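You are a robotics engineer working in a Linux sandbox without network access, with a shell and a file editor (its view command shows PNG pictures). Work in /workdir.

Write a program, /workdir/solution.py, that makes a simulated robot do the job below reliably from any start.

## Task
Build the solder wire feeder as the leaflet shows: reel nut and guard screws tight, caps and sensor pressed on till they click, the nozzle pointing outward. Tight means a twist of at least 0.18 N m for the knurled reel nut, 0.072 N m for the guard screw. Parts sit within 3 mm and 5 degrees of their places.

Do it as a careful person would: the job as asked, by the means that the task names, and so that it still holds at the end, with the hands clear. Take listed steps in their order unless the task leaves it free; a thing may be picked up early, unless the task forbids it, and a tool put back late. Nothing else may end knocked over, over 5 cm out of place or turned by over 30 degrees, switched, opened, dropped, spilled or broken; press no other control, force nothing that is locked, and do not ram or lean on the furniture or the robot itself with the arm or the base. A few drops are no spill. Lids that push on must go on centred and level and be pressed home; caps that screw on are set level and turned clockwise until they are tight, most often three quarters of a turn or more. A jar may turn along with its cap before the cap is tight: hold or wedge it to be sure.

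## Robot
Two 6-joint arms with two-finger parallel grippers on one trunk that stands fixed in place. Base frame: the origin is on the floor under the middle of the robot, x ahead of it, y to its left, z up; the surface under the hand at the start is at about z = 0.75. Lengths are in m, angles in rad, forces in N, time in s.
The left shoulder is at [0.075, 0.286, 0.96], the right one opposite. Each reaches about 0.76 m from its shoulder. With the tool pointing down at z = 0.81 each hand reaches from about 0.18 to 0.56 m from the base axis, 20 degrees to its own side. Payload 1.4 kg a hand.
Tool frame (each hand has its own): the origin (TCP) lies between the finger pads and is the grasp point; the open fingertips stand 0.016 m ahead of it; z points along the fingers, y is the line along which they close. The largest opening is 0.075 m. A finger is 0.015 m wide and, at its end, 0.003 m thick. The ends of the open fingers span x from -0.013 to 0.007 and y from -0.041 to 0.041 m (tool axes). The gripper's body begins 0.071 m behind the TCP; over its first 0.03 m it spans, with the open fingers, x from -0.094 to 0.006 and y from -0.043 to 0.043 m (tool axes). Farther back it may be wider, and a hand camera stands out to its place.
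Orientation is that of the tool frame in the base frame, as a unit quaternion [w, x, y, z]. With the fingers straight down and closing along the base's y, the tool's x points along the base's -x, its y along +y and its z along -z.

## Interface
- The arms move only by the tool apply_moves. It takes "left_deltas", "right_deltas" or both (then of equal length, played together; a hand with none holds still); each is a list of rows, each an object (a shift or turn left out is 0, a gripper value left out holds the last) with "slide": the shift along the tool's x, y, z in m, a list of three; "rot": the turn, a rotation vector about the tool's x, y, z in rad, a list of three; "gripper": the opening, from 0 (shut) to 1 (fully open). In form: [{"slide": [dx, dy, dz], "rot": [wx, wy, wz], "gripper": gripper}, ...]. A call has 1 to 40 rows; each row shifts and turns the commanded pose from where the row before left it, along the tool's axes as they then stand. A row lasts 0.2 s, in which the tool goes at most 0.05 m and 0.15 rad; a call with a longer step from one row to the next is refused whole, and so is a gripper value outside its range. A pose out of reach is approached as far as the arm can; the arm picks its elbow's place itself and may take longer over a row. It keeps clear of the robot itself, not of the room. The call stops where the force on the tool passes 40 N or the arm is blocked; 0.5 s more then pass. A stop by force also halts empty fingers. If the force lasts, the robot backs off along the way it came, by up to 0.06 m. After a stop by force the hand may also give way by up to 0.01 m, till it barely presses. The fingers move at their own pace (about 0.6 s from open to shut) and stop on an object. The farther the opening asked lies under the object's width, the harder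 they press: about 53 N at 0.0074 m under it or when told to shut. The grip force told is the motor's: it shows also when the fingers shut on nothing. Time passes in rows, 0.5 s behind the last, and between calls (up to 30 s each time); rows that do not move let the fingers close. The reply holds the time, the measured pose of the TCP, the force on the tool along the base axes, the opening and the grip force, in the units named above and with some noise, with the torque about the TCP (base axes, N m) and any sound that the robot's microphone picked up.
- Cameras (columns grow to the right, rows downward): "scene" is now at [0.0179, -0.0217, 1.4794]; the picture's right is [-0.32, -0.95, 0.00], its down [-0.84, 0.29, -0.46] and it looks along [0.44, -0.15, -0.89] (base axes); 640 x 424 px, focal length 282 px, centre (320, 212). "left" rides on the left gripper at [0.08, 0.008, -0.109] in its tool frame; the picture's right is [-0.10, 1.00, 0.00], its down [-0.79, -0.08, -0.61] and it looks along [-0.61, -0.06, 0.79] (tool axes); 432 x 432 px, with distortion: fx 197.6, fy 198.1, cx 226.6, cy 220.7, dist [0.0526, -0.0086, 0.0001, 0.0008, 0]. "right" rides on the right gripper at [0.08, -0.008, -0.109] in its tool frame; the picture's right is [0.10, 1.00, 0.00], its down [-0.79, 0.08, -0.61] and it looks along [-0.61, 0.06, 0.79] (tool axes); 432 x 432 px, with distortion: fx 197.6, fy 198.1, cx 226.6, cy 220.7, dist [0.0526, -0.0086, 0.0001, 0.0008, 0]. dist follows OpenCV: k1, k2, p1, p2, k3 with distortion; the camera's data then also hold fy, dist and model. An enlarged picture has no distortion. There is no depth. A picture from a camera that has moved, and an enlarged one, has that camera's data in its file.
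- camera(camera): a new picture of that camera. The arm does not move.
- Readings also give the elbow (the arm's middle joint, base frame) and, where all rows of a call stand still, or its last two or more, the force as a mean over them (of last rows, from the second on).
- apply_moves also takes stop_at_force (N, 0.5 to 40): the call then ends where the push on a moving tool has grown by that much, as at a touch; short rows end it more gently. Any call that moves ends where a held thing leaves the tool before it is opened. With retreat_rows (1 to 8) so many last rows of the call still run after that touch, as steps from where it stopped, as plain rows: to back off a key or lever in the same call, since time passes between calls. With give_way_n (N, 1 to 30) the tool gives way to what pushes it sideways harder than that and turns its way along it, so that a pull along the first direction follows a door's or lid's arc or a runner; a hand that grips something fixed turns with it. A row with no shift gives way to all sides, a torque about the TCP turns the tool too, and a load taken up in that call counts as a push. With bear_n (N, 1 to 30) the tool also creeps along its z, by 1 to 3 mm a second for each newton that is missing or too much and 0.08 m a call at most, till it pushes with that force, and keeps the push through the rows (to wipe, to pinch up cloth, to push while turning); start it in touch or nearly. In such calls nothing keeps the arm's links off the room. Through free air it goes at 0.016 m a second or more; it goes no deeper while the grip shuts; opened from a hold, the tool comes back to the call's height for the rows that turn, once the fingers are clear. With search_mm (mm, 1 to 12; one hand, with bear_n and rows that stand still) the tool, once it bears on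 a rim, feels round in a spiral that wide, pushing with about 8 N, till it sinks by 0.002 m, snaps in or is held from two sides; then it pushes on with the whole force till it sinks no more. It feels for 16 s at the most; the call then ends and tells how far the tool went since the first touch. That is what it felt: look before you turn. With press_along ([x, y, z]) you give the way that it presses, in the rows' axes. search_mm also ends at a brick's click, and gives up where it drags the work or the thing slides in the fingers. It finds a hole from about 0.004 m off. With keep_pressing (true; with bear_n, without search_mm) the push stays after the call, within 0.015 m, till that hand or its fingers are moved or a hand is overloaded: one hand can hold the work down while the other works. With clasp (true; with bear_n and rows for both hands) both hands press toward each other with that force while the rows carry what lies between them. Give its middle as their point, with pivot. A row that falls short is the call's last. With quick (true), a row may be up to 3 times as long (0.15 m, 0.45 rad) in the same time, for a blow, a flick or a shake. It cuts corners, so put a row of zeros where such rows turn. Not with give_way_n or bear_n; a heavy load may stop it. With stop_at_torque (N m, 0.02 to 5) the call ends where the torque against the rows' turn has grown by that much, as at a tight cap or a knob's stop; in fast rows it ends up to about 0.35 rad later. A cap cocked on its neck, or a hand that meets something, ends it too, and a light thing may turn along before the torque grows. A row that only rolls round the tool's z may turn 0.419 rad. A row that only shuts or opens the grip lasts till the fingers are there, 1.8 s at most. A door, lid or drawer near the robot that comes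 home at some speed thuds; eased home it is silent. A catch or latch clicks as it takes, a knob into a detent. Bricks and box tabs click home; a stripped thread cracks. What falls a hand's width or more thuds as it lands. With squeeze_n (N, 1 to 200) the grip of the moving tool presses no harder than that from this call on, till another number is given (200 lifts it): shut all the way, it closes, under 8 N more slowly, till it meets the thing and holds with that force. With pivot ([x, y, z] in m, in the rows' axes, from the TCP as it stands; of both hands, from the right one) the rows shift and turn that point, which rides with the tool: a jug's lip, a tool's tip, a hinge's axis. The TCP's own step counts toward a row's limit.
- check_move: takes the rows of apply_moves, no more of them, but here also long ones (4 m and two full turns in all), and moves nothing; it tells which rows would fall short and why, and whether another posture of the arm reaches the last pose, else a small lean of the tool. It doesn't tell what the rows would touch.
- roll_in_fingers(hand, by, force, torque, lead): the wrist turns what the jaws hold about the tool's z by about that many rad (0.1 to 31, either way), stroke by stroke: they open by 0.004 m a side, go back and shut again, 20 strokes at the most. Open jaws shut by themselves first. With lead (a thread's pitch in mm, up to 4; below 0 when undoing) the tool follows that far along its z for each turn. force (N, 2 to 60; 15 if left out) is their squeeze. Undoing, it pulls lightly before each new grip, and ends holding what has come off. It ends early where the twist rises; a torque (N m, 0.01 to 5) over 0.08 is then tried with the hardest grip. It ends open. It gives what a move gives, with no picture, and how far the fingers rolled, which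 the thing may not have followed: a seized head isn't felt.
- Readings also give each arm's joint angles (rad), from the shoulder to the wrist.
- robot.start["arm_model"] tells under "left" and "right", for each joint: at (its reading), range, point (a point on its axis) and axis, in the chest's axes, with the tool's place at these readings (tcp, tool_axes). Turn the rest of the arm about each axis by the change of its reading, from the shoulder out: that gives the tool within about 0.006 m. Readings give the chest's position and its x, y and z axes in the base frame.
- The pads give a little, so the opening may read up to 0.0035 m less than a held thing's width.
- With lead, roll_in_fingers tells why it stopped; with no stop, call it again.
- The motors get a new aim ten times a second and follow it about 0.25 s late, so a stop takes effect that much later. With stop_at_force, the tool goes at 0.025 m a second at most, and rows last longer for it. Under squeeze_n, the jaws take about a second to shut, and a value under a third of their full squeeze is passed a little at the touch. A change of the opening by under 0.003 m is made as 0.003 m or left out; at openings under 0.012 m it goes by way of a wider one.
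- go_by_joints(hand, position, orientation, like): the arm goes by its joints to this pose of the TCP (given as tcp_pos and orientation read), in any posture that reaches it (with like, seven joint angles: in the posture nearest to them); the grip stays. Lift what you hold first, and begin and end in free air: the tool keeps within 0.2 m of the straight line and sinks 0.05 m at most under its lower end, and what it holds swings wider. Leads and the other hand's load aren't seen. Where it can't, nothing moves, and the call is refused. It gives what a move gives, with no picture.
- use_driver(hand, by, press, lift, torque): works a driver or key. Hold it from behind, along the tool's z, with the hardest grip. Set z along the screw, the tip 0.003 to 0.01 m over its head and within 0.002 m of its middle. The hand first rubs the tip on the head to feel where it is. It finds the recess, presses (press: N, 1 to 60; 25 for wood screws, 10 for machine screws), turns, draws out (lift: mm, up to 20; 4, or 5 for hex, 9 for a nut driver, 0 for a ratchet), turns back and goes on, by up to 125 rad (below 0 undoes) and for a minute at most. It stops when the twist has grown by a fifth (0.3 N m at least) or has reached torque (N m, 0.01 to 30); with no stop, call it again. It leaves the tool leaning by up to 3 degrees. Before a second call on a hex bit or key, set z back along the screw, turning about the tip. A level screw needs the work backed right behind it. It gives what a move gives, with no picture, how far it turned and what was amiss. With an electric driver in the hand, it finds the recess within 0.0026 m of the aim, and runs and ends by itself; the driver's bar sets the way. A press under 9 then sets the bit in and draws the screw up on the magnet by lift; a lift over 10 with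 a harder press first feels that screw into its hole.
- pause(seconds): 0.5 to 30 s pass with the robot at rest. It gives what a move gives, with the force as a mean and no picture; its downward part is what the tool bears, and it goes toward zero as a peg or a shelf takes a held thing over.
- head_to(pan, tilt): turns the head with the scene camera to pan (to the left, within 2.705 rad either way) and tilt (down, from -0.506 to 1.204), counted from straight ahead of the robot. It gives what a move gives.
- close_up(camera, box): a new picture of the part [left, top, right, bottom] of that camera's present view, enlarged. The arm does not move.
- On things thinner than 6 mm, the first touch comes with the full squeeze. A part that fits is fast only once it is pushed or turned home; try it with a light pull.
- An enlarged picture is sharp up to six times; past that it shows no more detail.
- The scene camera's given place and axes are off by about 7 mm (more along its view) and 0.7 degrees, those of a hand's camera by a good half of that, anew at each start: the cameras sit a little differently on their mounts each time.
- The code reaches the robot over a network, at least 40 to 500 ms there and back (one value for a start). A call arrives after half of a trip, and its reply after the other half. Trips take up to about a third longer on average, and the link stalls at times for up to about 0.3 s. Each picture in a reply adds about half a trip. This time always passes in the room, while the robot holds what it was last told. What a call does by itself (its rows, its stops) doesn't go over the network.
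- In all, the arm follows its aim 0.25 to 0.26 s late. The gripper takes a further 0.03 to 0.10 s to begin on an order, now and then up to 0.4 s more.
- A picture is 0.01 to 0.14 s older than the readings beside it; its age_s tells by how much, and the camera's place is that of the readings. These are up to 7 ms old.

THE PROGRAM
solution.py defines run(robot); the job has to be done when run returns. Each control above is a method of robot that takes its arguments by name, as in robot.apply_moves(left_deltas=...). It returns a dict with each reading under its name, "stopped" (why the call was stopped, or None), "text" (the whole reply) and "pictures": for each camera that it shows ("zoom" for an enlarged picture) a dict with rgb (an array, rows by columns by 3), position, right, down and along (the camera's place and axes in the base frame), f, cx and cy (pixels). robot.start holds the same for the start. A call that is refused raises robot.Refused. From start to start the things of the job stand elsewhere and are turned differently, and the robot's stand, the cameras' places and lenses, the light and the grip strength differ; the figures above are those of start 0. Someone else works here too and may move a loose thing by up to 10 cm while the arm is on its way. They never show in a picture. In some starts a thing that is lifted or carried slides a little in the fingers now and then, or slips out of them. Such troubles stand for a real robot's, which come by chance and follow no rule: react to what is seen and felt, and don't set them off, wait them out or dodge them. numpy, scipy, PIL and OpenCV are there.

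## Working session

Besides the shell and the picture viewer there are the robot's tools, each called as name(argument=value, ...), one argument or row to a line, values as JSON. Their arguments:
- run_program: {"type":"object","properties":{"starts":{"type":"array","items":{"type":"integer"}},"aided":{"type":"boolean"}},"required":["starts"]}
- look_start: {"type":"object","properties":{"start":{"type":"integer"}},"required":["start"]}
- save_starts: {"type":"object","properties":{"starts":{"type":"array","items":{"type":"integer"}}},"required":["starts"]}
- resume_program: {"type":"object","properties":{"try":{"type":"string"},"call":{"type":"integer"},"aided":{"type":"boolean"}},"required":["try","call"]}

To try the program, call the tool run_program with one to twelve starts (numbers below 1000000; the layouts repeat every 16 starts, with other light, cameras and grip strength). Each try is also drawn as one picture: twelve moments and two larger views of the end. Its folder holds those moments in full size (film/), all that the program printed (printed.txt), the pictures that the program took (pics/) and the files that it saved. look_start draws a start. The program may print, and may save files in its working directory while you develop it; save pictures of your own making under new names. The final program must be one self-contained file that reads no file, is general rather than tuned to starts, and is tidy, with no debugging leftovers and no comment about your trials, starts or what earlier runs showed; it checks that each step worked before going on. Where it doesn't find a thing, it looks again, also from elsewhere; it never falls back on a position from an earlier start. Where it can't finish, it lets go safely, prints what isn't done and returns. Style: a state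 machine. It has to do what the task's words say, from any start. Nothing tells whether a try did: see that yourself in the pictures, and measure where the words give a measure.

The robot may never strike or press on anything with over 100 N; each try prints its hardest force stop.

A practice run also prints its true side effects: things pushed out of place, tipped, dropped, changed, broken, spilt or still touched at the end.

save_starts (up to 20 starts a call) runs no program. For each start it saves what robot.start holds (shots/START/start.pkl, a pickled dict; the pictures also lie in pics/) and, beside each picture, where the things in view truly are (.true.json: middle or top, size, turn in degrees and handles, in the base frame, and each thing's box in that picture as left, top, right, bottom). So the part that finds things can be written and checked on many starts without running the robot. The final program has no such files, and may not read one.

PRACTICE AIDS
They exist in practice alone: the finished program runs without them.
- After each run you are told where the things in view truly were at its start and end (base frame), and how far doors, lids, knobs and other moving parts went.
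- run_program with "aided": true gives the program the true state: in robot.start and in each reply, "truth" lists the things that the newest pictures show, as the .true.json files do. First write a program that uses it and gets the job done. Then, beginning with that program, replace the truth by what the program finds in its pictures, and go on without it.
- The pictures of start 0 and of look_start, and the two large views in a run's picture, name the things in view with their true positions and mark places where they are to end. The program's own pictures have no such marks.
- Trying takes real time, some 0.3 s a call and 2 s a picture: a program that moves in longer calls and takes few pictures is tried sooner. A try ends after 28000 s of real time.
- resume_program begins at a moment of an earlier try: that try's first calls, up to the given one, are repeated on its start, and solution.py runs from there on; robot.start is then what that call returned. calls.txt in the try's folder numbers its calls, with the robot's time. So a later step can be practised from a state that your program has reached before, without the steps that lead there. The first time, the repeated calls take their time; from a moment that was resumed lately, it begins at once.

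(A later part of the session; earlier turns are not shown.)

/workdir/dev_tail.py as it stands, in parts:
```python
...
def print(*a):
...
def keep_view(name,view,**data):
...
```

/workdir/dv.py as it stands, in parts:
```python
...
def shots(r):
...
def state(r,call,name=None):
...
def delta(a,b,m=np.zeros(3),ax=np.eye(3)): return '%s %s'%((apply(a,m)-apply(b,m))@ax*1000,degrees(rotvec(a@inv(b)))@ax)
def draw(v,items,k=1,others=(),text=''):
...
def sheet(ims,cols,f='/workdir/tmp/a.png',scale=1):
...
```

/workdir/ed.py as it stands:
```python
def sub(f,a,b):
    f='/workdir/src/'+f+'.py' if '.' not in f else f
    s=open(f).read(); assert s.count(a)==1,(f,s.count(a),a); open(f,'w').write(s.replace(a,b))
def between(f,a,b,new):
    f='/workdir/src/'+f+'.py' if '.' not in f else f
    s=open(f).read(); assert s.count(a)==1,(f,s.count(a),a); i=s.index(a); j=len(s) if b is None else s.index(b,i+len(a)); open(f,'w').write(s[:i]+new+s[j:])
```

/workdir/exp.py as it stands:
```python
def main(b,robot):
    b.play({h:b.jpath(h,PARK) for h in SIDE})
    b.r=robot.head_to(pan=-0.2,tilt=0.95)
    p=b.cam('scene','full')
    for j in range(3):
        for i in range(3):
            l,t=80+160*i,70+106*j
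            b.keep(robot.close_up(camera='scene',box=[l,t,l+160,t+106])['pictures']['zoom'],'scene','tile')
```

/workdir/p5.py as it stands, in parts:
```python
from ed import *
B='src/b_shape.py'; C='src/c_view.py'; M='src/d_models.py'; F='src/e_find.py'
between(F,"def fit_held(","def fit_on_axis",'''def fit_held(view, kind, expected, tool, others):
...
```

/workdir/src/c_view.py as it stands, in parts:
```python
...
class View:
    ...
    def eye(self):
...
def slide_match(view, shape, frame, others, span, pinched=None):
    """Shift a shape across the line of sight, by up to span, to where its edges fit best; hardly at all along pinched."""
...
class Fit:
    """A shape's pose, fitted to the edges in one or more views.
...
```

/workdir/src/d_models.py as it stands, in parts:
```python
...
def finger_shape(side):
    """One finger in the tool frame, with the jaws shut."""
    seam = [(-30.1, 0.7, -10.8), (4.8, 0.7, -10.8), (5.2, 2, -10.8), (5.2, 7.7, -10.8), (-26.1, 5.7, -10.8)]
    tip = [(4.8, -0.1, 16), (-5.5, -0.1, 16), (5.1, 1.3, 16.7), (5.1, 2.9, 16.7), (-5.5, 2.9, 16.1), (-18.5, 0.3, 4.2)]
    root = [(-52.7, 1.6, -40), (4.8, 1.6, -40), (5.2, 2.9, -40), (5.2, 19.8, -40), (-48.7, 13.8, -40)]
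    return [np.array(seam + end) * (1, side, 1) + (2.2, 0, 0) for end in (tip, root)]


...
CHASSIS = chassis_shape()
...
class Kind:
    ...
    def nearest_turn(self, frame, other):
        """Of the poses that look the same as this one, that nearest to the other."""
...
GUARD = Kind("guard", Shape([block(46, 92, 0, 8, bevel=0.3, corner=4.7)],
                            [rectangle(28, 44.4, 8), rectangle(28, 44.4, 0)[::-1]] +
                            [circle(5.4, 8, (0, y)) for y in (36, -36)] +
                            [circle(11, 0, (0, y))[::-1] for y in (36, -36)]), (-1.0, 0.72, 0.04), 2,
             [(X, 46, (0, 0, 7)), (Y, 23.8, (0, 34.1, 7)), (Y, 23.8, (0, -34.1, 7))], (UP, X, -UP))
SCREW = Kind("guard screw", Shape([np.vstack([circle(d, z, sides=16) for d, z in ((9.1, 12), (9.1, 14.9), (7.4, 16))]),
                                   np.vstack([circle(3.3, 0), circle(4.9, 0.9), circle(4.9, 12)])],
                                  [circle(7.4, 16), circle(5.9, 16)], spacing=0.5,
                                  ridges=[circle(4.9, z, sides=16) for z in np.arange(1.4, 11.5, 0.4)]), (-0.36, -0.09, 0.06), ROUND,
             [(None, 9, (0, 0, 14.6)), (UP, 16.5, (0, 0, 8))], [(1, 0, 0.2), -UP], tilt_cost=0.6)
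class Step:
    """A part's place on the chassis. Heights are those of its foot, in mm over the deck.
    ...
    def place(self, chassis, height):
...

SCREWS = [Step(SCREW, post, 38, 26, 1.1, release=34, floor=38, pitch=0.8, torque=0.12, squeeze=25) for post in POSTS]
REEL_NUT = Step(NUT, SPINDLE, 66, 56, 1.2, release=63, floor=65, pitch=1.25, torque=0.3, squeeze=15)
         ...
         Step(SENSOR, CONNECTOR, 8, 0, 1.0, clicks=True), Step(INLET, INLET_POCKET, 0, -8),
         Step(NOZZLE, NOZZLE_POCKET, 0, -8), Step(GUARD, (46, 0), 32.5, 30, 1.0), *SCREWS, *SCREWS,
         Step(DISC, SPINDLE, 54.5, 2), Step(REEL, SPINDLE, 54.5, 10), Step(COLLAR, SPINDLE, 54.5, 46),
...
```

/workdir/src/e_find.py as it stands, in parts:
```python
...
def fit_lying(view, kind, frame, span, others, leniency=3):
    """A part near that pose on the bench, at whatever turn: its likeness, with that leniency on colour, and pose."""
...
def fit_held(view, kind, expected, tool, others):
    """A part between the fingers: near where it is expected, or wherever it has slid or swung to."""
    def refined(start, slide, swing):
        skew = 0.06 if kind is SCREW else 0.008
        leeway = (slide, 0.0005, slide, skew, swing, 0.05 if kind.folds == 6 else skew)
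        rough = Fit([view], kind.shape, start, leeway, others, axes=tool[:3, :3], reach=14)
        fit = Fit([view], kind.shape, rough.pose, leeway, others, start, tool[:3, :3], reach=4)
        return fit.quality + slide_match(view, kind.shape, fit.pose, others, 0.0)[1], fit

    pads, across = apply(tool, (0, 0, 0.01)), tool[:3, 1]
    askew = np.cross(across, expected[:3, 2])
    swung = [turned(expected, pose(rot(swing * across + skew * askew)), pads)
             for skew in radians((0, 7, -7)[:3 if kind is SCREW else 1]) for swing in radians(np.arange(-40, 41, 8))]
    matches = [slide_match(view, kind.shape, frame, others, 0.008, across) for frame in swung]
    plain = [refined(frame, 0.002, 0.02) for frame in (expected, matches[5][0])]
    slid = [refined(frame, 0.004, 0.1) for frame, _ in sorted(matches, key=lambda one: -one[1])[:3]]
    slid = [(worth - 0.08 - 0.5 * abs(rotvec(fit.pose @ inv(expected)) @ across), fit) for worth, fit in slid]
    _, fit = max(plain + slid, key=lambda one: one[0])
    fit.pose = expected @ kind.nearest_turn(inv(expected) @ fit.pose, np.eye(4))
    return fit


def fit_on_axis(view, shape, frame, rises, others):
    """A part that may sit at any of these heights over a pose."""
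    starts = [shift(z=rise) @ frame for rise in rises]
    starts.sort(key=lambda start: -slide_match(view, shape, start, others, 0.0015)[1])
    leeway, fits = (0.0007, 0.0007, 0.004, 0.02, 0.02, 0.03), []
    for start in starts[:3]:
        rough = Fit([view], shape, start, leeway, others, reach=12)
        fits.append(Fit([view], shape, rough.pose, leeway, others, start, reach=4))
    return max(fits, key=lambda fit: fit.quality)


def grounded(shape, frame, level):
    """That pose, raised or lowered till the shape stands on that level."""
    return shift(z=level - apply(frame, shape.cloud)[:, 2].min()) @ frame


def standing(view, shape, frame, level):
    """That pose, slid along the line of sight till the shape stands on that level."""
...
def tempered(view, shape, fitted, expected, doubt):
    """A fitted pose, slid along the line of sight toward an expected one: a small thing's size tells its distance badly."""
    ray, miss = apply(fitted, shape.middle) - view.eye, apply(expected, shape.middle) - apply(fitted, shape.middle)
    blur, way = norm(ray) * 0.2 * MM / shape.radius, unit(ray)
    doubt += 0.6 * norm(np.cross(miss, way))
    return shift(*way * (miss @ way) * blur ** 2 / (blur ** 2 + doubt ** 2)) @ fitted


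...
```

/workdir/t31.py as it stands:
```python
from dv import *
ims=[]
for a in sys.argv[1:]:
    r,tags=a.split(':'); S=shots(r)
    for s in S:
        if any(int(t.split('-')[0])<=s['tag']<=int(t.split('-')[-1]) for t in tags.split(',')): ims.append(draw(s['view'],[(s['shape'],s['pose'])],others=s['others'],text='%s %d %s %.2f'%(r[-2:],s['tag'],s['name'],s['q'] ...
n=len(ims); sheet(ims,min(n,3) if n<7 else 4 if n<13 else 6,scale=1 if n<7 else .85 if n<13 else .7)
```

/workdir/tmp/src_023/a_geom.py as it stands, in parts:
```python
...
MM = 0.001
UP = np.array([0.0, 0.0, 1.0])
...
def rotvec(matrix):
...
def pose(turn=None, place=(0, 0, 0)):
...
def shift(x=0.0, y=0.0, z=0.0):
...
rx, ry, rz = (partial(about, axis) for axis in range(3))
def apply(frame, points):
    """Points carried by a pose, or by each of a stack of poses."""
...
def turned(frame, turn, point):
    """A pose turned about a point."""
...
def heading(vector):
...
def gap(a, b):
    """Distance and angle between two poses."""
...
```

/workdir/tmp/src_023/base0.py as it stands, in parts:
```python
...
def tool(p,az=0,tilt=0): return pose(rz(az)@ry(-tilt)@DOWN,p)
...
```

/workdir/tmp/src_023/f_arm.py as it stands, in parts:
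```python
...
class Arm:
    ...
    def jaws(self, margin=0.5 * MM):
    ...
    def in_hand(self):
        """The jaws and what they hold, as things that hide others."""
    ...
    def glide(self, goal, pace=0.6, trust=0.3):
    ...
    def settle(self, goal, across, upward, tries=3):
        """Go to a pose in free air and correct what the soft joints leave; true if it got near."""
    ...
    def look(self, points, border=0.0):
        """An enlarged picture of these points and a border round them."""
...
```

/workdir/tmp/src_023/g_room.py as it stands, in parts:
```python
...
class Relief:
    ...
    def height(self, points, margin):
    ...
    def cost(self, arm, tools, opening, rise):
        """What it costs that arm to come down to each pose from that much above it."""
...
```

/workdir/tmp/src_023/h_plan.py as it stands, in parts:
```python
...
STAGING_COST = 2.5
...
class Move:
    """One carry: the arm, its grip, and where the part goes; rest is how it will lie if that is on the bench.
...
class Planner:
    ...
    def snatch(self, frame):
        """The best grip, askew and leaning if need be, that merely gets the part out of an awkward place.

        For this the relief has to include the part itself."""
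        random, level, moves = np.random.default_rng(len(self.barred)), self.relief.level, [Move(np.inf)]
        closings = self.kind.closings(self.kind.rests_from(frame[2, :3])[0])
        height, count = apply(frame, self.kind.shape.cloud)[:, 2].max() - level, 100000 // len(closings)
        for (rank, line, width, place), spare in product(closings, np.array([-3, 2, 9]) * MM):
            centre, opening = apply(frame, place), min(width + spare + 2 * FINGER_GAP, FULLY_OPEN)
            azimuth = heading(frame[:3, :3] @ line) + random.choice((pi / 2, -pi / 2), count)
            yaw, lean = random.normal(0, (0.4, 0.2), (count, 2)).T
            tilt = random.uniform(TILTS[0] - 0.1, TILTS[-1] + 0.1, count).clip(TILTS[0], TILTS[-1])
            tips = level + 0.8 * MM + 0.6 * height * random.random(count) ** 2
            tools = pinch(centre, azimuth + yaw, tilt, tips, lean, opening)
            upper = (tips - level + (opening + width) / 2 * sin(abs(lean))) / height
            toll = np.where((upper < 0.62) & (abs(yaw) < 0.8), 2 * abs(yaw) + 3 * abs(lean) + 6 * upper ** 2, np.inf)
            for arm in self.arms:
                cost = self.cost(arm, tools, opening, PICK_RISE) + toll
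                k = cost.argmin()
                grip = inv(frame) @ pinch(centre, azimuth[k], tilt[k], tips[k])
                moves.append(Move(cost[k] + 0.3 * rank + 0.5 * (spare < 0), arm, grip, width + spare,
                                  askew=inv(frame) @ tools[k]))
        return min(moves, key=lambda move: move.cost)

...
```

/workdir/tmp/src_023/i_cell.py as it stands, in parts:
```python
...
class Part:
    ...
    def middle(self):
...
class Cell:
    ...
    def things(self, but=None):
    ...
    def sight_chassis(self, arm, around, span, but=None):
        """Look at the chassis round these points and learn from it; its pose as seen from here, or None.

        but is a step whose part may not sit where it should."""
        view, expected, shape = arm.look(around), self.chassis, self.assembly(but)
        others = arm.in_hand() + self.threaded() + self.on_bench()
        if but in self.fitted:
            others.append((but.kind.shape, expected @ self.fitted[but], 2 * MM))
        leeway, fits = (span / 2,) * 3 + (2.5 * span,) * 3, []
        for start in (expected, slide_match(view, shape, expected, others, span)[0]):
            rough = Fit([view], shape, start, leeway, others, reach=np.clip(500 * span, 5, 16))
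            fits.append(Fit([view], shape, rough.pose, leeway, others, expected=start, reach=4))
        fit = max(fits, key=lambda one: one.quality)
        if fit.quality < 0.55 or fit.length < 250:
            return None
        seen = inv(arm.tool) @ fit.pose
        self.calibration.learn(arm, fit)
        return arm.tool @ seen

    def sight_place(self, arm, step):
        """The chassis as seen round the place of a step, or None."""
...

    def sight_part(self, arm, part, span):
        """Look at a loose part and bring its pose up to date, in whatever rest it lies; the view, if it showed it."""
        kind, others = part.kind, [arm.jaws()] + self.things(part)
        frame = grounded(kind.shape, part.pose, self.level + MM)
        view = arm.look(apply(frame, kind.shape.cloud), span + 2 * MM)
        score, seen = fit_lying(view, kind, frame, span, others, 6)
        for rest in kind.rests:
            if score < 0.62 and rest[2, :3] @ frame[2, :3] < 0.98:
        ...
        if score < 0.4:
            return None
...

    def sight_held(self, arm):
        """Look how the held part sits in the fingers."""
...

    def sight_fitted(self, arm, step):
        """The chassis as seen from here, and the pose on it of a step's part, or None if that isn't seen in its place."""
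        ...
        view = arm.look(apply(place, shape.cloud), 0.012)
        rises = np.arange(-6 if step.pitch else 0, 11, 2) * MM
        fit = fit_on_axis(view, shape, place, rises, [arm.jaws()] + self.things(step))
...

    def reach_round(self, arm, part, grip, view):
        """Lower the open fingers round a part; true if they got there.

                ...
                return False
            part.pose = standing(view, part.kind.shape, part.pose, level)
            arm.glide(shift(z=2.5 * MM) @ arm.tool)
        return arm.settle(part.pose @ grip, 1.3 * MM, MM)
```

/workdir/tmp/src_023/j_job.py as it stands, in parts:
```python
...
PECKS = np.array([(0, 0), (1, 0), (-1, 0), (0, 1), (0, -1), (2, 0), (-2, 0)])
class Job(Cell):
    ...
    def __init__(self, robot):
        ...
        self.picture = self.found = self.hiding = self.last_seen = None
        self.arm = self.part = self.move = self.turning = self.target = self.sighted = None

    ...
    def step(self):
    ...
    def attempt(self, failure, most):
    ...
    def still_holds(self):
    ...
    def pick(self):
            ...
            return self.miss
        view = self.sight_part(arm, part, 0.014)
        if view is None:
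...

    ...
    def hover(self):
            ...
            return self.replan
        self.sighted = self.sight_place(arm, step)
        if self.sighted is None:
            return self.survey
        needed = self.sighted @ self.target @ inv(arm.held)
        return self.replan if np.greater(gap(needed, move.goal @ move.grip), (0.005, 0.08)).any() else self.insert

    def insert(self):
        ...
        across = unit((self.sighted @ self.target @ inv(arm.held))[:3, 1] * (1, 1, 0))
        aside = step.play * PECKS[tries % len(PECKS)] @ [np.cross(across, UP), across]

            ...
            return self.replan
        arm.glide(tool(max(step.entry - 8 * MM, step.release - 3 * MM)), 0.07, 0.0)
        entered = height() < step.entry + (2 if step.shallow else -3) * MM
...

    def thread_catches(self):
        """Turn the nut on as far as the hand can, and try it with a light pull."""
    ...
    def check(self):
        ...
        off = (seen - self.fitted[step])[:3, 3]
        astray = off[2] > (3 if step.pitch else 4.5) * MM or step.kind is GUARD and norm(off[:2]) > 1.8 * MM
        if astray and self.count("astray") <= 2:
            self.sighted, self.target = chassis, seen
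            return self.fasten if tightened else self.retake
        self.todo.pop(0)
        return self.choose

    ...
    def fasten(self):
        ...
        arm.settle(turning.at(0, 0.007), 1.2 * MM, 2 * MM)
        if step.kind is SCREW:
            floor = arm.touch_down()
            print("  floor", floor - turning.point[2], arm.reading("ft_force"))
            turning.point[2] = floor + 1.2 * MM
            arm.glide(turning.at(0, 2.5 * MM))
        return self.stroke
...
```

```bash
cd /workdir && for r in 023_start49 023_start50 023_start60; do echo == $r; python lg.py $r 0 2000 | awk '/PICK guard screw/{p=1} /FASTEN/{p=0} p' | grep -E "PICK|truth|at \[|settle|seated|held|touch|RETAKE" | cut -c1-110 | uniq | head -60; done
```

```text
== 023_start49
327 PICK guard screw [411.7 -337.2 751.3] cost 1.2 right tilt -30>49 mount
332 touch 0.6mm -0.1mm [-1.9 -1.7 5.9]
339 held guard screw 0.80 w7.7 [-0.4 0 1.2] [0 -0.6 0]
340 truth-est [-0.1 -0.2 -0.3] tilt 1 est 1 yaw -0
343 at [0.2 -0.6 -0.7] [0.1 0.3 0] [-1.6 -0.5 3.7]
348 seated 0.94 [-0.2 -0.2 -3.9] [-0.7 0.7 0.1]
348 truth-seat [0.1 0.8 5] tilt 0 yaw -7
348 PICK guard screw [554.8 -346.4 751.3] cost 2.7 right tilt 0>79 mount
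355 touch -0.4mm -0.6mm [0.7 0.5 5.2]
363 held guard screw 0.84 w7.7 [0.7 0.9 -1.3] [0 13.9 0.1]
366 held guard screw 0.83 w7.7 [0.3 -0.1 -0.4] [0 -0.2 0.1]
371 PICK guard screw [373.9 -86.8 751.1] cost 1.2 right tilt -30>49 mount
376 touch 4.3mm 3.2mm [-1.7 1 7]
382 held guard screw 0.96 w7.7 [-1.2 -0.3 1.7] [0.1 -0.4 -0.1]
383 truth-est [1.4 0.4 -0.4] tilt 2 est 0 yaw 0
387 at [-0.6 3.1 1.6] [0.8 0.4 0.3] [-4.2 -4.3 11.1]
390 held guard screw 0.93 w7.7 [-0.9 0.2 1.6] [0.1 -0.1 -0.1]
391 truth-est [0.3 0 -0.6] tilt 1 est 0 yaw 0
395 settle 4 True [-0.5 0.6 -0.1] [-0.1 0.2 0.1]
396 at [-0.4 2 1.6] [0.8 0.1 0.6] [-4.9 -3.2 6.9]
399 held guard screw 0.97 w7.7 [-0.8 0.2 1.3] [0.1 -0.1 -0.1]
400 truth-est [1 0.2 0] tilt 1 est 0 yaw 0
404 settle 4 True [-0.8 -0.2 0] [0 0 -0.1]
405 at [0.7 0.3 -1.5] [0.2 0.2 0.1] [-3.4 -1.8 4.1]
410 seated 0.98 [-0.2 0.1 -4.2] [0.2 0 -0.2]
410 truth-seat [-1.2 0.5 5] tilt 0 yaw -2
== 023_start50
236 PICK guard screw [377.5 -523.8 750.2] cost 2.2 right tilt 40>-39 mount
242 touch 3.4mm 2.5mm [-3.7 -0.1 5.3]
248 held guard screw 0.93 w7.6 [-1.3 0 2.3] [0 0.1 0]
249 truth-est [0.4 0.8 -3] tilt 1 est 1 yaw 2
253 at [2.2 -3 4.6] [-2.4 -1.3 0.7] [-0.5 1.4 6.1]
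256 held guard screw 0.95 w7.6 [-1.6 0.1 2.6] [0 -0.7 0]
257 truth-est [0.3 0.7 -2.6] tilt 3 est 0 yaw 2
259 at [-0.9 -0.1 -3.1] [0.2 0.1 -0.1] [-0.6 0.3 1.3]
264 seated 0.98 [-0.5 -0.7 -5.2] [-0.1 -0.3 0]
264 truth-seat [-0.2 0.4 5] tilt 0 yaw 3
264 PICK guard screw [273 -34 750.3] cost 4.1 right tilt 0>0 stage [298.6 -312.3]
269 touch 3.4mm 2.7mm [-0.2 -3.1 6.6]
275 held guard screw 0.72 w7.6 [-0.6 0 1.5] [0.1 0.8 0.4]
280 PICK guard screw [298.6 -312.3 751.7] cost 1.2 right tilt -30>49 mount
285 touch 2.6mm 0.8mm [2.3 -5.3 7.8]
291 held guard screw 0.83 w7.8 [0.2 1.1 -6] [0 18.5 0]
294 held guard screw 0.61 w7.8 [0.7 -0.1 -1] [0 -0.1 0]
299 PICK guard screw [276.1 -243.2 751.6] cost 1.5 right tilt -20>59 mount
304 touch 2.7mm 1.4mm [-0.2 -3.2 1.1]
310 held guard screw 0.90 w7.6 [0.3 0.2 2] [0 -0.2 0]
311 truth-est [0.4 2.4 0.4] tilt 2 est 0 yaw -7
315 at [3.9 0.8 3] [-0.1 -1.3 -0.5] [-1.2 0 5.5]
318 held guard screw 0.88 w7.6 [-0.6 0.2 1] [0 -0.1 0]
319 truth-est [-0.1 2.3 -0.3] tilt 2 est 1 yaw 7
323 at [1.6 -1.4 1.4] [-0.6 -1.1 -0.4] [-3.3 -0.8 7.1]
326 held guard screw 0.92 w7.6 [-0.3 -0.1 0.1] [0 -0.1 0]
327 truth-est [-0.3 1 0] tilt 10 est 0 yaw 3
331 settle 4 True [1 0.3 0.6] [0.1 -0.2 0.1]
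332 at [0.4 0.1 -1.7] [0 -0.2 0] [0.6 0.7 1.3]
337 seated 0.86 [-0.3 -0.5 -3.2] [-0.2 -0.8 0]
337 truth-seat [-0.7 0.4 5] tilt 0 yaw -1
== 023_start60
232 PICK guard screw [382.6 -548.6 751.2] cost 1.4 right tilt -30>49 mount
237 touch 3.9mm 2.7mm [1 4.3 4.4]
243 held guard screw 0.88 w7.7 [-2.4 -1.1 -2.4] [-0.1 -0.8 0.1]
244 truth-est [1.6 -1.7 -4.7] tilt 4 est 1 yaw 2
248 settle 4 True [-0.1 0.6 0.9] [1.1 0.1 -0.1]
249 at [1.4 5.6 1.6] [2.3 -0.8 0.6] [-1 1 6.9]
252 held guard screw 0.89 w7.7 [0 -0.1 0.1] [0.1 0 -0.1]
254 truth-est [1.6 -1.5 -4.3] tilt 4 est 0 yaw 1
258 settle 4 True [-0.4 -0.6 -0.2] [-0.3 -0.3 0.1]
259 at [-0.3 -0.1 2] [0.2 -0.3 -0.2] [-3.6 -5.7 14.5]
262 held guard screw 0.72 w7.7 [-0.1 0 0.2] [0.1 -0.2 -0.1]
263 truth-est [1.8 -1.2 -4.2] tilt 3 est 0 yaw 1
267 settle 4 True [-1 0.7 0.3] [0.2 0.4 0]
268 at [0.5 6.2 4.5] [3.2 -0.2 0.5] [-1.7 -2.3 11.3]
271 held guard screw 0.96 w7.7 [1.6 1.7 4.2] [-0.1 25.5 0.1]
274 held guard screw 0.94 w7.7 [-0.1 0 0.2] [0 0.1 0.1]
275 truth-est [-0.1 1.3 -0.6] tilt 2 est 1 yaw -1
279 settle 4 True [0.6 0 1.3] [-0.1 -0.1 -0.1]
280 at [1.7 1.7 -0.1] [0.4 -0.7 0.8] [-1.1 -0.7 3.7]
285 seated 0.43 [-0.2 0 8.4] [0 -0.1 0]
288 seated 0.94 [-0.3 0 -3] [-0.4 0 0]
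288 truth-seat [0.6 0.2 5] tilt 0 yaw -1
288 PICK guard screw [504.5 -100.9 751.2] cost 1.7 right tilt -30>49 mount
295 touch 3.4mm 2.8mm [-4.5 -1.7 7.1]
303 held guard screw 0.80 w7.7 [1.7 1.6 1.7] [0 -0.1 0]
304 truth-est [-1.4 -0.6 -1] tilt 10 est 1 yaw 5
308 at [3.3 6.1 2.7] [2.3 -0.7 0.4] [-1.9 -1 8.8]
311 held guard screw 0.69 w7.7 [-0.2 -0.7 -0.2] [0 0.4 0]
312 truth-est [-0.4 0.6 -0.9] tilt 16 est 0 yaw 6
315 at [-0.2 0.6 -1.8] [0 0.3 0.2] [-2.4 -0.9 4]
320 seated 0.94 [-0.7 0 -3.4] [0 -0.2 0]
320 truth-seat [0.6 0.3 5] tilt 0 yaw 7
```

```bash
cd /workdir && export OMP_NUM_THREADS=1 && python t31.py 023_start58:302,311,312,374,397,398,400,411,412 023_start60:244,254,263
```

```text
(no output)
```

View /workdir/tmp/a.png

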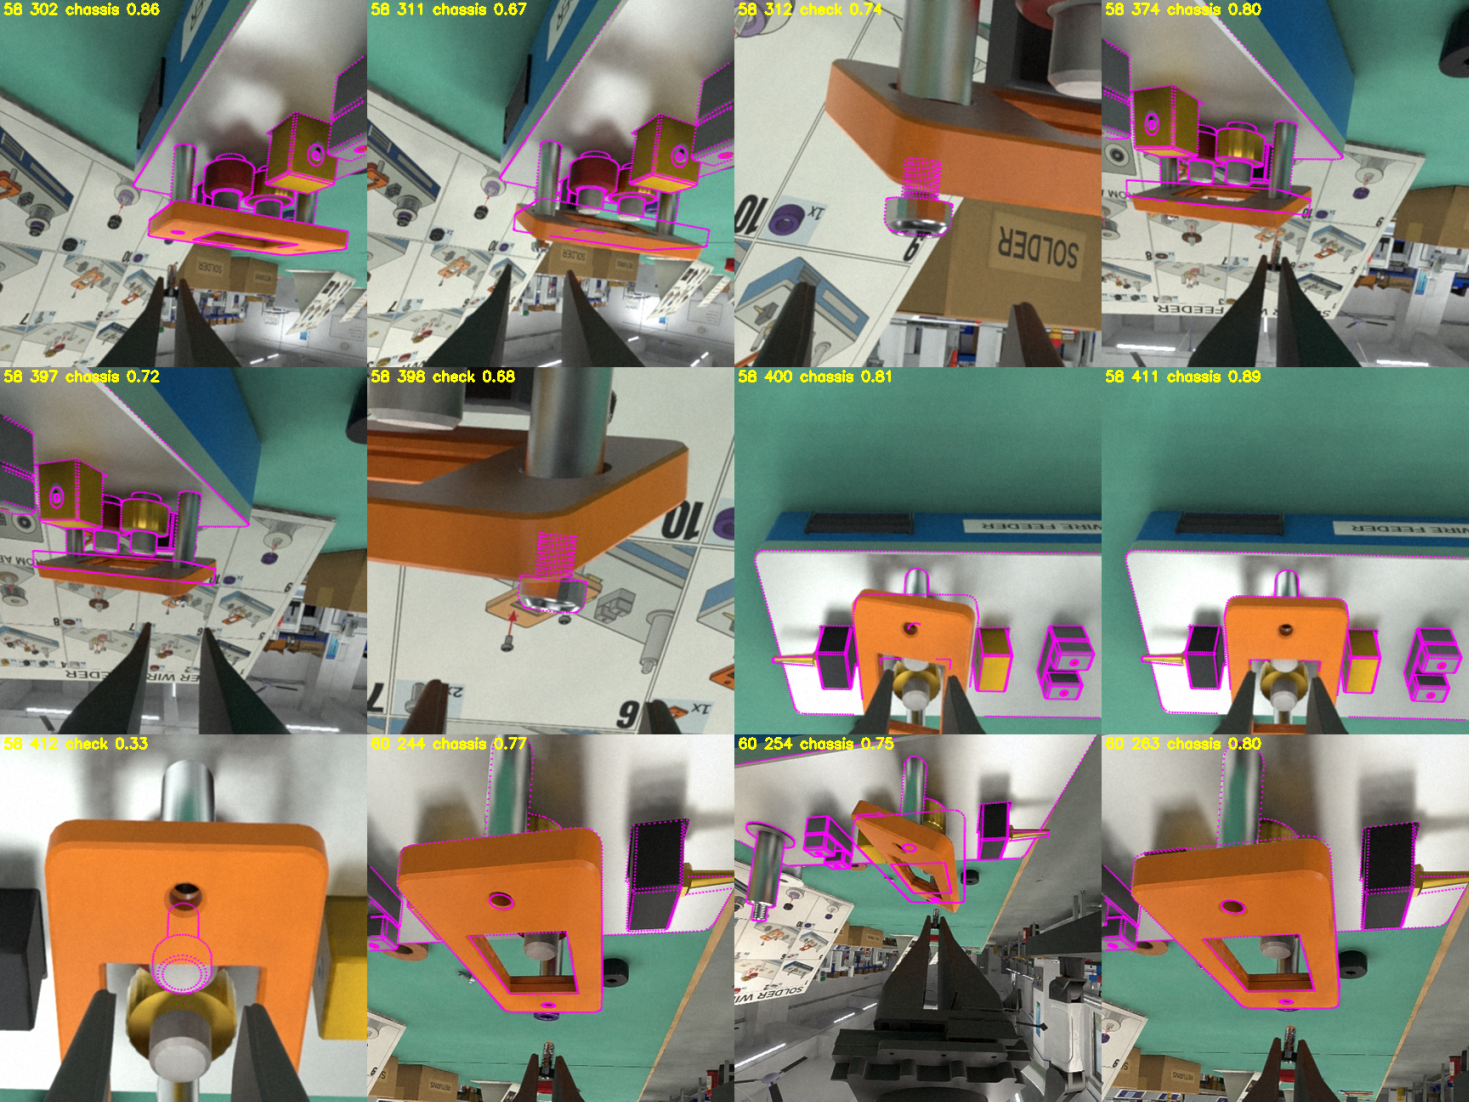

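```bash
cd /workdir
cat > e4.py <<'E'
from ed import *
sub('d_models',"+ (2.2, 0, 0) for end","+ (3.7, 0, -1.5) for end")
sub('e_find',"norm(ray) * 0.2 * MM / shape.radius","norm(ray) * 0.1 * MM / shape.radius")
between('e_find',"def fit_on_axis(","def grounded(",'''def fit_in_place(view, step, frame, others):
    """The part of a step near that pose: too high or too low, or, if it is the guard, rocked on its posts."""
    shape, fits = step.kind.shape, []
    starts = [shift(z=rise * MM) @ frame for rise in range(-6 if step.pitch else 0, 11, 2)]
    leeway = (0.0007, 0.0007, 0.004, 0.02, 0.02, 0.03)
    if step is GUARD_PLATE:
        starts += [frame @ turned(np.eye(4), ry(side * angle), (side * 4 * MM, 0, 2.5 * MM))
                   for side, angle in product((1, -1), radians(np.arange(4, 33, 4)))]
        leeway = (0.0007, 0.0007, 0.001, 0.02, 0.05, 0.03)
    for start in sorted(starts, key=lambda start: -slide_match(view, shape, start, others, 0.0015)[1])[:3]:
        rough = Fit([view], shape, start, leeway, others, axes=frame[:3, :3], reach=12)
        fits.append(Fit([view], shape, rough.pose, leeway, others, start, frame[:3, :3], reach=4))
    return max(fits, key=lambda fit: fit.quality)


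''')
sub('d_models',"SCREWS = [Step(","GUARD_PLATE = Step(GUARD, (46, 0), 32.5, 30, 1.0)\nSCREWS = [Step(")
sub('d_models',"Step(GUARD, (46, 0), 32.5, 30, 1.0), *SCREWS","GUARD_PLATE, *SCREWS")
E
python e4.py && cat > t44.py <<'E'
from dv import *
ims=[]
for a in sys.argv[1:]:
    r,tags=a.split(':'); S=shots(r)
    for s in S:
        if s['name']=='chassis' and any(int(t.split('-')[0])<=s['tag']<=int(t.split('-')[-1]) for t in tags.split(',')):
            load=[(sh,T) for sh,T in []]
            v=s['view']; C=s['pose']; nom=GUARD_PLATE.place(C,GUARD_PLATE.seat)
            F=fit_in_place(v,GUARD_PLATE,nom,[(CHASSIS,C,MM)]+list(s['others']))
            M=inv(nom)@F.pose
            print(r[-2:],s['tag'],'q%.2f %d'%(F.quality,F.length),delta(M,np.eye(4),GUARD.shape.middle),'mouths',[(apply(M,(0,y,.008))-(0,y,.008))*1000 for y in(-.036,.036)])
            ims.append(draw(v,[(GUARD.shape,F.pose)],text='%s %d %.2f'%(r[-2:],s['tag'],F.quality)))
n=len(ims); sheet(ims,min(n,3) if n<7 else 4 if n<13 else 6,scale=1 if n<7 else .85 if n<13 else .6)
E
export OMP_NUM_THREADS=1; python t44.py 023_start58:302-411 023_start60:244-320 023_start49:340-410 023_start50:249-337
```

```text
58 302 q0.94 734 [ 0.6  0.2 -0.1] [-0.   0.  -0.1] mouths [array([ 0.5,  0.2, -0.1]), array([ 0.7,  0.2, -0.1])]
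58 311 q0.88 435 [0.5 0.2 0.7] [ 0.2 19.2 -0.4] mouths [array([1.5, 0.2, 0.5]), array([2.1, 0.2, 0.6])]
58 374 q0.80 675 [ 1.6  0.1 -0. ] [ 0.1 18.6  1.3] mouths [array([ 3.7,  0.2, -0.4]), array([ 2. ,  0.1, -0.1])]
58 382 q0.85 663 [ 1.5  0.1 -0.1] [ 0.2 20.   1.4] mouths [array([ 3.7,  0.1, -0.7]), array([ 2. ,  0.1, -0.1])]
58 389 q0.70 648 [1.7 0.5 0.1] [ 0.1 22.8  1.4] mouths [array([ 4.1,  0.5, -0.4]), array([2.4, 0.5, 0. ])]
58 397 q0.86 513 [ 1.  -0.   0.5] [ 0.2 13.5  1.7] mouths [array([ 3. , -0. ,  0.1]), array([ 0.9, -0.1,  0.6])]
58 400 q0.79 446 [ 0.7 -0.4  1.2] [-1.  15.4 -0.2] mouths [array([ 1.8, -0.3,  1.7]), array([ 1.8, -0.3,  0.4])]
58 411 q0.98 408 [ 0.   0.5 -0.7] [-0.2 -0.4 -0. ] mouths [array([-0. ,  0.5, -0.6]), array([ 0. ,  0.5, -0.8])]
60 244 q0.87 1245 [-0.1 -0.3 -0.1] [-0.2  0.  -0. ] mouths [array([-0.1, -0.3,  0. ]), array([-0. , -0.3, -0.2])]
60 254 q0.97 633 [-2.5 -0.1  0.1] [  0.4 -27.    0.5] mouths [array([-4. , -0.2, -0.5]), array([-4.7, -0.2, -0.2])]
60 263 q0.93 1192 [-0.  -0.8 -0.1] [ 0.1 -0.2  0. ] mouths [array([-0. , -0.8, -0.1]), array([-0.1, -0.8, -0. ])]
60 272 q0.89 1199 [ 0.  -0.1 -0.1] [-0.  -0.2  0. ] mouths [array([ 0. , -0.1, -0.1]), array([-0. , -0.1, -0.2])]
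60 275 q0.81 462 [ 0.9 -0.4  0.4] [-0.8  1.4 -0.8] mouths [array([ 0.6, -0.4,  0.9]), array([ 1.5, -0.4, -0.1])]
60 284 q0.91 467 [ 0.6 -0.3 -0. ] [-0.4  0.8 -1.2] mouths [array([-0.2, -0.2,  0.3]), array([ 1.4, -0.2, -0.3])]
60 287 q1.00 1198 [-0.2 -0.2 -0.4] [-0.1  0.4  0.2] mouths [array([-0. , -0.2, -0.3]), array([-0.3, -0.2, -0.5])]
60 304 q0.96 556 [ 0.1 -0.5  0.1] [ 0.4 -0.3 -0.1] mouths [array([-0. , -0.5, -0.1]), array([ 0.2, -0.5,  0.3])]
60 312 q0.97 583 [-0.2 -0.4  0. ] [ 0.3 -0.2  0.2] mouths [array([-0.1, -0.5, -0.1]), array([-0.3, -0.5,  0.2])]
60 319 q0.91 462 [-0.1 -0.4  0.1] [ 0.3 -0.2  0.1] mouths [array([-0.1, -0.4, -0.1]), array([-0.2, -0.4,  0.3])]
49 340 q0.77 1102 [ 0.1  0.1 -0. ] [ 0.1  0.3 -0.2] mouths [array([ 0. ,  0.1, -0.1]), array([ 0.3,  0.1, -0. ])]
49 347 q0.77 1066 [ 0.2 -0.1  0.1] [0.3 0.7 0.1] mouths [array([ 0.3, -0.1, -0.1]), array([ 0.1, -0.1,  0.3])]
49 364 q0.97 280 [ 0.  -0.5  0.1] [-0.1  0.4  0.2] mouths [array([ 0.2, -0.5,  0.2]), array([-0. , -0.5,  0.1])]
49 383 q0.82 833 [ 0.6 -0.3 -0.1] [0.1 0.3 0.3] mouths [array([ 0.8, -0.3, -0.1]), array([ 0.4, -0.3, -0. ])]
49 391 q0.87 833 [ 0.7 -0.1 -0.1] [0.  0.3 0.2] mouths [array([ 0.8, -0.1, -0.1]), array([ 0.6, -0.1, -0.1])]
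49 400 q0.84 847 [ 0.3 -0.1 -0. ] [0.2 0.3 0.3] mouths [array([ 0.6, -0.1, -0.1]), array([ 0.2, -0.1,  0.1])]
49 409 q0.86 773 [ 0.5 -0.2 -0. ] [0.1 0.3 0.4] mouths [array([ 0.8, -0.2, -0.1]), array([ 0.2, -0.2,  0. ])]
50 249 q0.94 1108 [ 0.1  0.1 -0.4] [ 0.6 -1.8  0.1] mouths [array([ 0. ,  0.1, -0.8]), array([-0.1,  0.1,  0. ])]
50 257 q0.99 1072 [ 0.1  0.1 -0.4] [ 0.6 -1.2  0.1] mouths [array([ 0.1,  0.1, -0.8]), array([-0.1,  0.1,  0. ])]
50 263 q0.95 1167 [ 0.   0.  -0.2] [-0.1 -1.  -0. ] mouths [array([-0. ,  0. , -0.2]), array([-0. ,  0. , -0.3])]
50 292 q0.76 962 [ 0.3  0.2 -0.2] [ 0.1 -0.1  0.1] mouths [array([ 0.3,  0.2, -0.3]), array([ 0.2,  0.2, -0.2])]
50 311 q0.90 887 [ 0.7  0.6 -0.3] [ 0.2 -0.1  0.4] mouths [array([ 1. ,  0.6, -0.4]), array([ 0.4,  0.6, -0.1])]
50 319 q0.90 914 [ 0.7  0.9 -0.3] [0.5 0.  0.2] mouths [array([ 0.8,  0.9, -0.6]), array([ 0.6,  0.9, -0. ])]
50 327 q0.94 875 [ 0.6  0.9 -0.3] [0.4 0.  0.3] mouths [array([ 0.8,  0.9, -0.6]), array([ 0.4,  0.9, -0.1])]
50 336 q0.91 857 [ 0.5  0.9 -0.3] [ 0.3 -0.1  0.5] mouths [array([ 0.8,  0.8, -0.5]), array([ 0.2,  0.8, -0. ])]
```

```bash
cd /workdir && cat > e4.py <<'E'
from ed import *
sub('e_find',"""    slid = [(worth - 0.08 - 0.5 * abs(rotvec(fit.pose @ inv(expected)) @ across), fit) for worth, fit in slid]
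""","""    toll = 1.0 if kind is SCREW else 0.5
    slid = [(worth - 0.08 - toll * abs(rotvec(fit.pose @ inv(expected)) @ across), fit) for worth, fit in slid]
""")
sub('d_models',"release=34, floor=38","release=34.5, floor=38")
sub('i_cell',"if fit.quality < 0.55 or fit.length < 250:","if fit.quality < (0.48 if span < 0.01 else 0.55) or fit.length < 250:")
between('i_cell',"    def sight_part(","    def sight_held(",'''    def sight_part(self, arm, part, span, level, doubt):
        """Look at a loose part, in whatever rest it lies on about that level; the view, if it showed it."""
        kind, others = part.kind, [arm.jaws()] + self.things(part)
        frame = grounded(kind.shape, part.pose, level)
        view = arm.look(apply(frame, kind.shape.cloud), span + 2 * MM)
        score, seen = fit_lying(view, kind, frame, span, others, 6)
        for rest in kind.rests:
            if score < 0.62 and rest[2, :3] @ frame[2, :3] < 0.98:
                other, place = fit_lying(view, kind, shift(*part.middle[:2], level) @ rest, span, others, 6)
                score, seen = max((score, seen), (other - 0.1, place), key=lambda one: one[0])
        if score < 0.4:
            return None
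        part.pose = kind.nearest_turn(tempered(view, kind.shape, seen, standing(view, kind.shape, seen, level), doubt), frame)
        return view

''')
between('i_cell',"        rises = np.arange(-6","    def reach_round(",'''        fit = fit_in_place(view, step, place, arm.in_hand() + self.things(step))
        print("   seated %.2f" % fit.quality, delta(fit.pose, place, np.zeros(3), place[:3, :3]))
        keep_view("check", view, pose=fit.pose, q=fit.quality, **fit.args)
        return chassis, inv(chassis) @ fit.pose if fit.quality > 0.45 else None

    def sight_guard(self, arm, step):
        """The chassis as seen from here, and how far the guard's hole for a screw is off its post: not at all
        if the guard sits true, None if it isn't seen."""
        chassis, guard = self.sight_fitted(arm, GUARD_PLATE)
        if guard is None:
            return chassis, None
        moved, mouth = guard @ inv(self.fitted[GUARD_PLATE]), step.place(np.eye(4), step.entry)[:3, 3]
        off = chassis[:3, :3] @ (apply(moved, mouth) - mouth)
        print("   mouth", off * 1000)
        return chassis, off * (norm(off) > 1.7 * MM or norm(rotvec(moved)[:2]) > 0.07)

''')
between('i_cell',"            part.pose = standing(view, part.kind.shape, part.pose, level)",None,'''            part.pose = standing(view, part.kind.shape, part.pose, level)
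            arm.glide(shift(z=2.5 * MM) @ arm.tool)
            if part.kind is SCREW:
                before = part.pose
                return (self.sight_part(arm, part, 0.006, level, 0.5 * MM) is not None and gap(before, part.pose)[1] < 0.4
                        and arm.settle(part.pose @ grip, 0.6 * MM, MM, 4))
        return arm.settle(part.pose @ grip, 1.3 * MM, MM)
''')
sub('j_job',"view = self.sight_part(arm, part, 0.014)","view = self.sight_part(arm, part, 0.014, self.level + MM, 3.5 * MM)")
sub('h_plan',"moves.append(Move(cost[k] + 0.3 * rank + 0.5 * (spare < 0), arm,","moves.append(Move(cost[k] + 2 * STAGING_COST + 0.3 * rank + 0.5 * (spare < 0), arm,")
sub('j_job','''        self.sighted = self.sight_place(arm, step)
        if self.sighted is None:
            return self.survey
        needed = self.sighted @ self.target @ inv(arm.held)
''','''        self.sighted, self.aside = self.sight_guard(arm, step) if step.kind is SCREW else (self.sight_place(arm, step), np.zeros(3))
        if self.sighted is None:
            return self.survey
        if self.aside is None:
            self.attempt("the guard isn't seen on its posts", 3)
            return self.set_aside
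        needed = self.sighted @ self.target @ inv(arm.held)
''')
sub('j_job',"aside = step.play * PECKS[tries % len(PECKS)] @ [np.cross(across, UP), across]","aside = self.aside + step.play * PECKS[tries % len(PECKS)] @ [np.cross(across, UP), across]")
sub('j_job',"self.turning = self.target = self.sighted = None","self.turning = self.target = self.sighted = self.aside = None")
sub('j_job','''        arm.glide(tool(max(step.entry - 8 * MM''','''        if step.kind is SCREW:
            arm.glide(tool(step.release), 0.07, 0.0)
            height()
            return self.steer
        arm.glide(tool(max(step.entry - 8 * MM''')
sub('j_job','''    def thread_catches(self):''','''    def steer(self):
        """The guard gives way to a screw that enters off its middle: steer the screw till the guard sits true."""
        arm, step = self.arm, self.step
        for _ in range(4):
            chassis, off = self.sight_guard(arm, step)
            if off is None or not self.still_holds():
                break
            depth = step.place(chassis, step.entry)[2, 3] + off[2] - (arm.tool @ arm.held)[2, 3]
            print("   depth", depth)
            if depth < 1.5 * MM:
                break
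            if not off.any():
                return self.release
            arm.settle(shift(*-off + (depth + step.release - step.entry) * UP) @ arm.tool, 0.5 * MM, MM, 2)
        return self.withdraw if self.still_holds() else self.release

    def thread_catches(self):''')
sub('j_job','''        astray = off[2] > (3 if step.pitch else 4.5) * MM or step.kind is GUARD and norm(off[:2]) > 1.8 * MM
''','''        astray = off[2] > (3 if step.pitch else 4.5) * MM
        if step is GUARD_PLATE:
            astray = norm(off) > 1.8 * MM or gap(seen, self.fitted[step])[1] > 0.07
        elif step.kind is SCREW and not tightened:
            astray = off[2] > 0 or np.any(self.sight_guard(arm, step)[1])
''')
E
python e4.py; export OMP_NUM_THREADS=1; python t42.py 023 | tail -32; python - <<'E'
from dv import *
j=state('023_start58',489)
print([(p.kind.name,p.pose[:3,3],p.pose[2,:3]) for p in j.loose]); print(j.chassis[:3,3],degrees(heading(j.chassis[:,0])))
E
python lg.py 023_start58 420 520 | cut -c1-150
```

```text
49 122 roller cap 44 fit-true [ 2.7  1.8 -0.5] q0.92 tilt 1 true 1
49 340 guard screw 48 fit-true [-0.3  0.1  0.3] q0.89 tilt 2 true 1
49 383 guard screw 48 fit-true [-0.6 -0.7  0.4] q0.94 tilt 0 true 2
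49 391 guard screw 48 fit-true [ 0.6 -0.   0.3] q0.92 tilt 0 true 1
49 400 guard screw 47 fit-true [-0.2 -0.3 -0.3] q0.96 tilt 1 true 1
50 249 guard screw -38 fit-true [ 2.2 -0.6  1.9] q0.92 tilt 1 true 1
50 257 guard screw -39 fit-true [0.5 0.3 0. ] q0.97 tilt 2 true 3
50 311 guard screw 58 fit-true [-3.2 -0.7 -0.5] q0.86 tilt 1 true 2
50 319 guard screw 59 fit-true [-2.2 -1.3  0. ] q0.89 tilt 1 true 2
50 327 guard screw 58 fit-true [ 0.6 -0.7 -0.3] q0.94 tilt 0 true 10
58 302 guard screw 58 fit-true [-4.1  0.9 -0.2] q0.76 tilt 1 true 1
58 374 guard screw 68 fit-true [-0.2  0.2 -0.1] q0.82 tilt 5 true 4
58 382 guard screw 69 fit-true [ 1.3 -0.   0.1] q0.87 tilt 3 true 4
58 389 guard screw 69 fit-true [ 1.3  0.5 -0.2] q0.87 tilt 3 true 4
60 244 guard screw 48 fit-true [-1.9 -0.9  0.9] q0.90 tilt 8 true 4
60 254 guard screw 47 fit-true [ 0.  -1.9  4.6] q0.79 tilt 2 true 4
60 263 guard screw 47 fit-true [ 0.1 -1.8  4. ] q0.76 tilt 3 true 3
60 275 guard screw 72 fit-true [0.8 0.4 0.6] q0.94 tilt 1 true 2
60 304 guard screw 47 fit-true [ 0.  -0.1  0.5] q0.91 tilt 10 true 10
60 312 guard screw 48 fit-true [1.2 0.8 0.8] q0.79 tilt 1 true 16
pinch roller 4 fit -0.2 0.6 prior -1.2 0.7
drive roller 4 fit -0.0 1.7 prior -1.4 1.4
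roller cap 8 fit 0.8 1.4 prior -2.5 2.3
sensor 4 fit 0.1 0.8 prior 0.1 0.6
inlet guide 4 fit -0.5 1.5 prior 1.0 1.2
nozzle 5 fit 1.4 1.6 prior 1.6 1.3
guard 4 fit 0.8 0.4 prior -1.3 0.6
guard screw 19 fit -0.2 1.5 prior -1.5 1.3
brake disc 6 fit -0.1 0.6 prior -1.6 0.6
reel 4 fit -1.2 0.2 prior -1.2 1.5
collar 4 fit 0.2 0.9 prior -0.8 0.5
reel nut 5 fit 0.3 0.7 prior -0.6 1.4
[('brake disc', array([0.2, 0.1, 0.8]), array([ 0., -0.,  1.])), ('collar', array([0.6, 0.2, 0.8]), array([-0., -0.,  1.])), ('reel', array([0.3, 0.1, 0.8]), array([-0., -0.,  1.])), ('reel nut', array([0.5, 0. , 0.8]), array([-0., -0.,  1.])), ('guard screw', array([0.4, 0.1, 0.8]), array([1. , 0. , 0.2]))]
[ 0.5 -0.1  0.8] 30.17925223082289
422 chassis right 0.89 2477 [0.1 0.2 -0.5] [-0.1 0.3 0.2]
423 seated 0.33 [0.2 -0.1 8] [0 0.3 0]
423 FASTEN 
423 turning right 200 10
425 chassis right 0.89 2444 [-0.1 0.5 -0.4] [0.1 0.3 0.3]
427 floor 0.3mm [-1.5 -0.3 5.2]
434 chassis right 0.83 2479 [0 0.3 -0.8] [0.2 0.4 0.2]
435 seated 0.33 [-0.1 0 9] [0 0 0.1]
435 GONE 
435 SURVEY 
446 cpu 11s
446 TAKE_STOCK 
446 stock 4 missing ['guard screw']
446 SEARCH 
448 stock 4 missing ['guard screw']
448 SEARCH 
450 stock 4 missing ['guard screw']
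450 SEARCH 
453 lying guard screw 0.13 [6 -10.2 -0.3] [0 0 68.4]
453 lying guard screw 0.07 [15.3 -2.2 0.1] [0 0 -0]
453 stock 4 missing ['guard screw']
453 SEARCH 
456 stock 4 missing ['guard screw']
456 SEARCH 
458 stock 4 missing ['guard screw']
458 SEARCH 
460 lying guard screw 0.15 [4.8 6 0] [0 0 159]
460 lying guard screw 0.16 [1.5 9.9 -0.2] [0 0 0]
460 stock 4 missing ['guard screw']
460 SEARCH 
462 stock 4 missing ['guard screw']
462 SEARCH 
464 lying guard screw 0.00 [0.3 -8.3 0] [0 0 -84]
464 lying guard screw 0.00 [-28.2 -3.7 0] [0 0 -0]
464 stock 4 missing ['guard screw']
464 SEARCH 
466 stock 4 missing ['guard screw']
466 SEARCH 
468 lying guard screw 0.56 [1.3 -10.6 0.1] [0 0 -93.7]
468 lying guard screw 0.61 [0.6 -10.1 0.1] [0 0 -0]
468 lying guard screw 0.25 [0.6 1.8 0.1] [0 0 94]
468 lying guard screw 0.31 [1.3 -0.4 -0.2] [0 0 -0]
468 stock 5 missing []
468 SEARCH 
468 stock 5 missing []
468 cpu 12s
468 SURVEY 
479 cpu 9s
479 TAKE_STOCK 
479 stock 5 missing []
479 SEARCH 
479 stock 5 missing []
479 cpu 13s
479 SURVEY 
489 cpu 9s
489 TAKE_STOCK 
489 stock 5 missing []
489 SEARCH 
489 stock 5 missing []
489 cpu 13s
489 TROUBLE the guard screw can't be reached
489 GIVE_UP 
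489 FASTEN 
489 turning right 200 10
491 chassis right 0.89 2879 [-0.6 1.1 -0.2] [0.2 0.2 0.2]
493 floor 1.3mm [2.4 1.8 5.4]
497 turned 200 of 200 False w7.9 [0 -1 -0.6] [3.9 1.6 2.7] [0 2 3]
499 PICK brake disc [210.2 103.7 752.3] cost 2.8 right tilt -20>-20 mount
501 lying brake disc 0.88 [1.8 4.5 0.7] [-0.3 0.4 0]
504 touch 5.5mm 4.1mm [-0.3 -3.8 5.7]
508 HOVER 
510 held brake disc 0.82 w38.2 [-1.1 0.1 2] [-0.2 -0.5 -0.1]
511 chassis right 0.88 1166 [-1.7 -1.3 -1.2] [0.2 0.1 0.2]
511 truth-est [-0.5 0.3 -0.6] tilt 1 est 0 yaw -3
511 INSERT 
514 at [0.2 -1.1 43.7] [-0.1 -0.2 -0.2] [0.1 0.7 1.3]
515 at [-0.4 1 -0.7] [0.7 0.1 -0.2] [-0.9 -0.3 5.7]
515 RELEASE 
518 CHECK 
519 chassis right 0.89 1544 [-0.2 -0.8 -1.4] [0.4 0.6 0.2]
520 seated 1.00 [-0.9 0.2 -0.2] [-0.7 -0.9 -1.6]
520 truth-seat [-0.7 0.6 0] tilt 0 yaw -3
520 PICK reel [348.7 103.8 751.7] cost 0.7 right tilt 0>0 mount
```

```bash
cd /workdir && cat > only.py <<'E'
FAST=150; ONLY=[7,8,9,10,11]
E
python build.py dev only.py && (python -m pyflakes solution.py 2>&1 | head); sed -n '/def steer/,/def thread/p' src/j_job.py | head -5
```

```text
2346 lines
python3.13: No module named pyflakes
    def steer(self):
        """The guard gives way to a screw that enters off its middle: steer the screw till the guard sits true."""
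        arm, step = self.arm, self.step
        for _ in range(4):
            chassis, off = self.sight_guard(arm, step)
```

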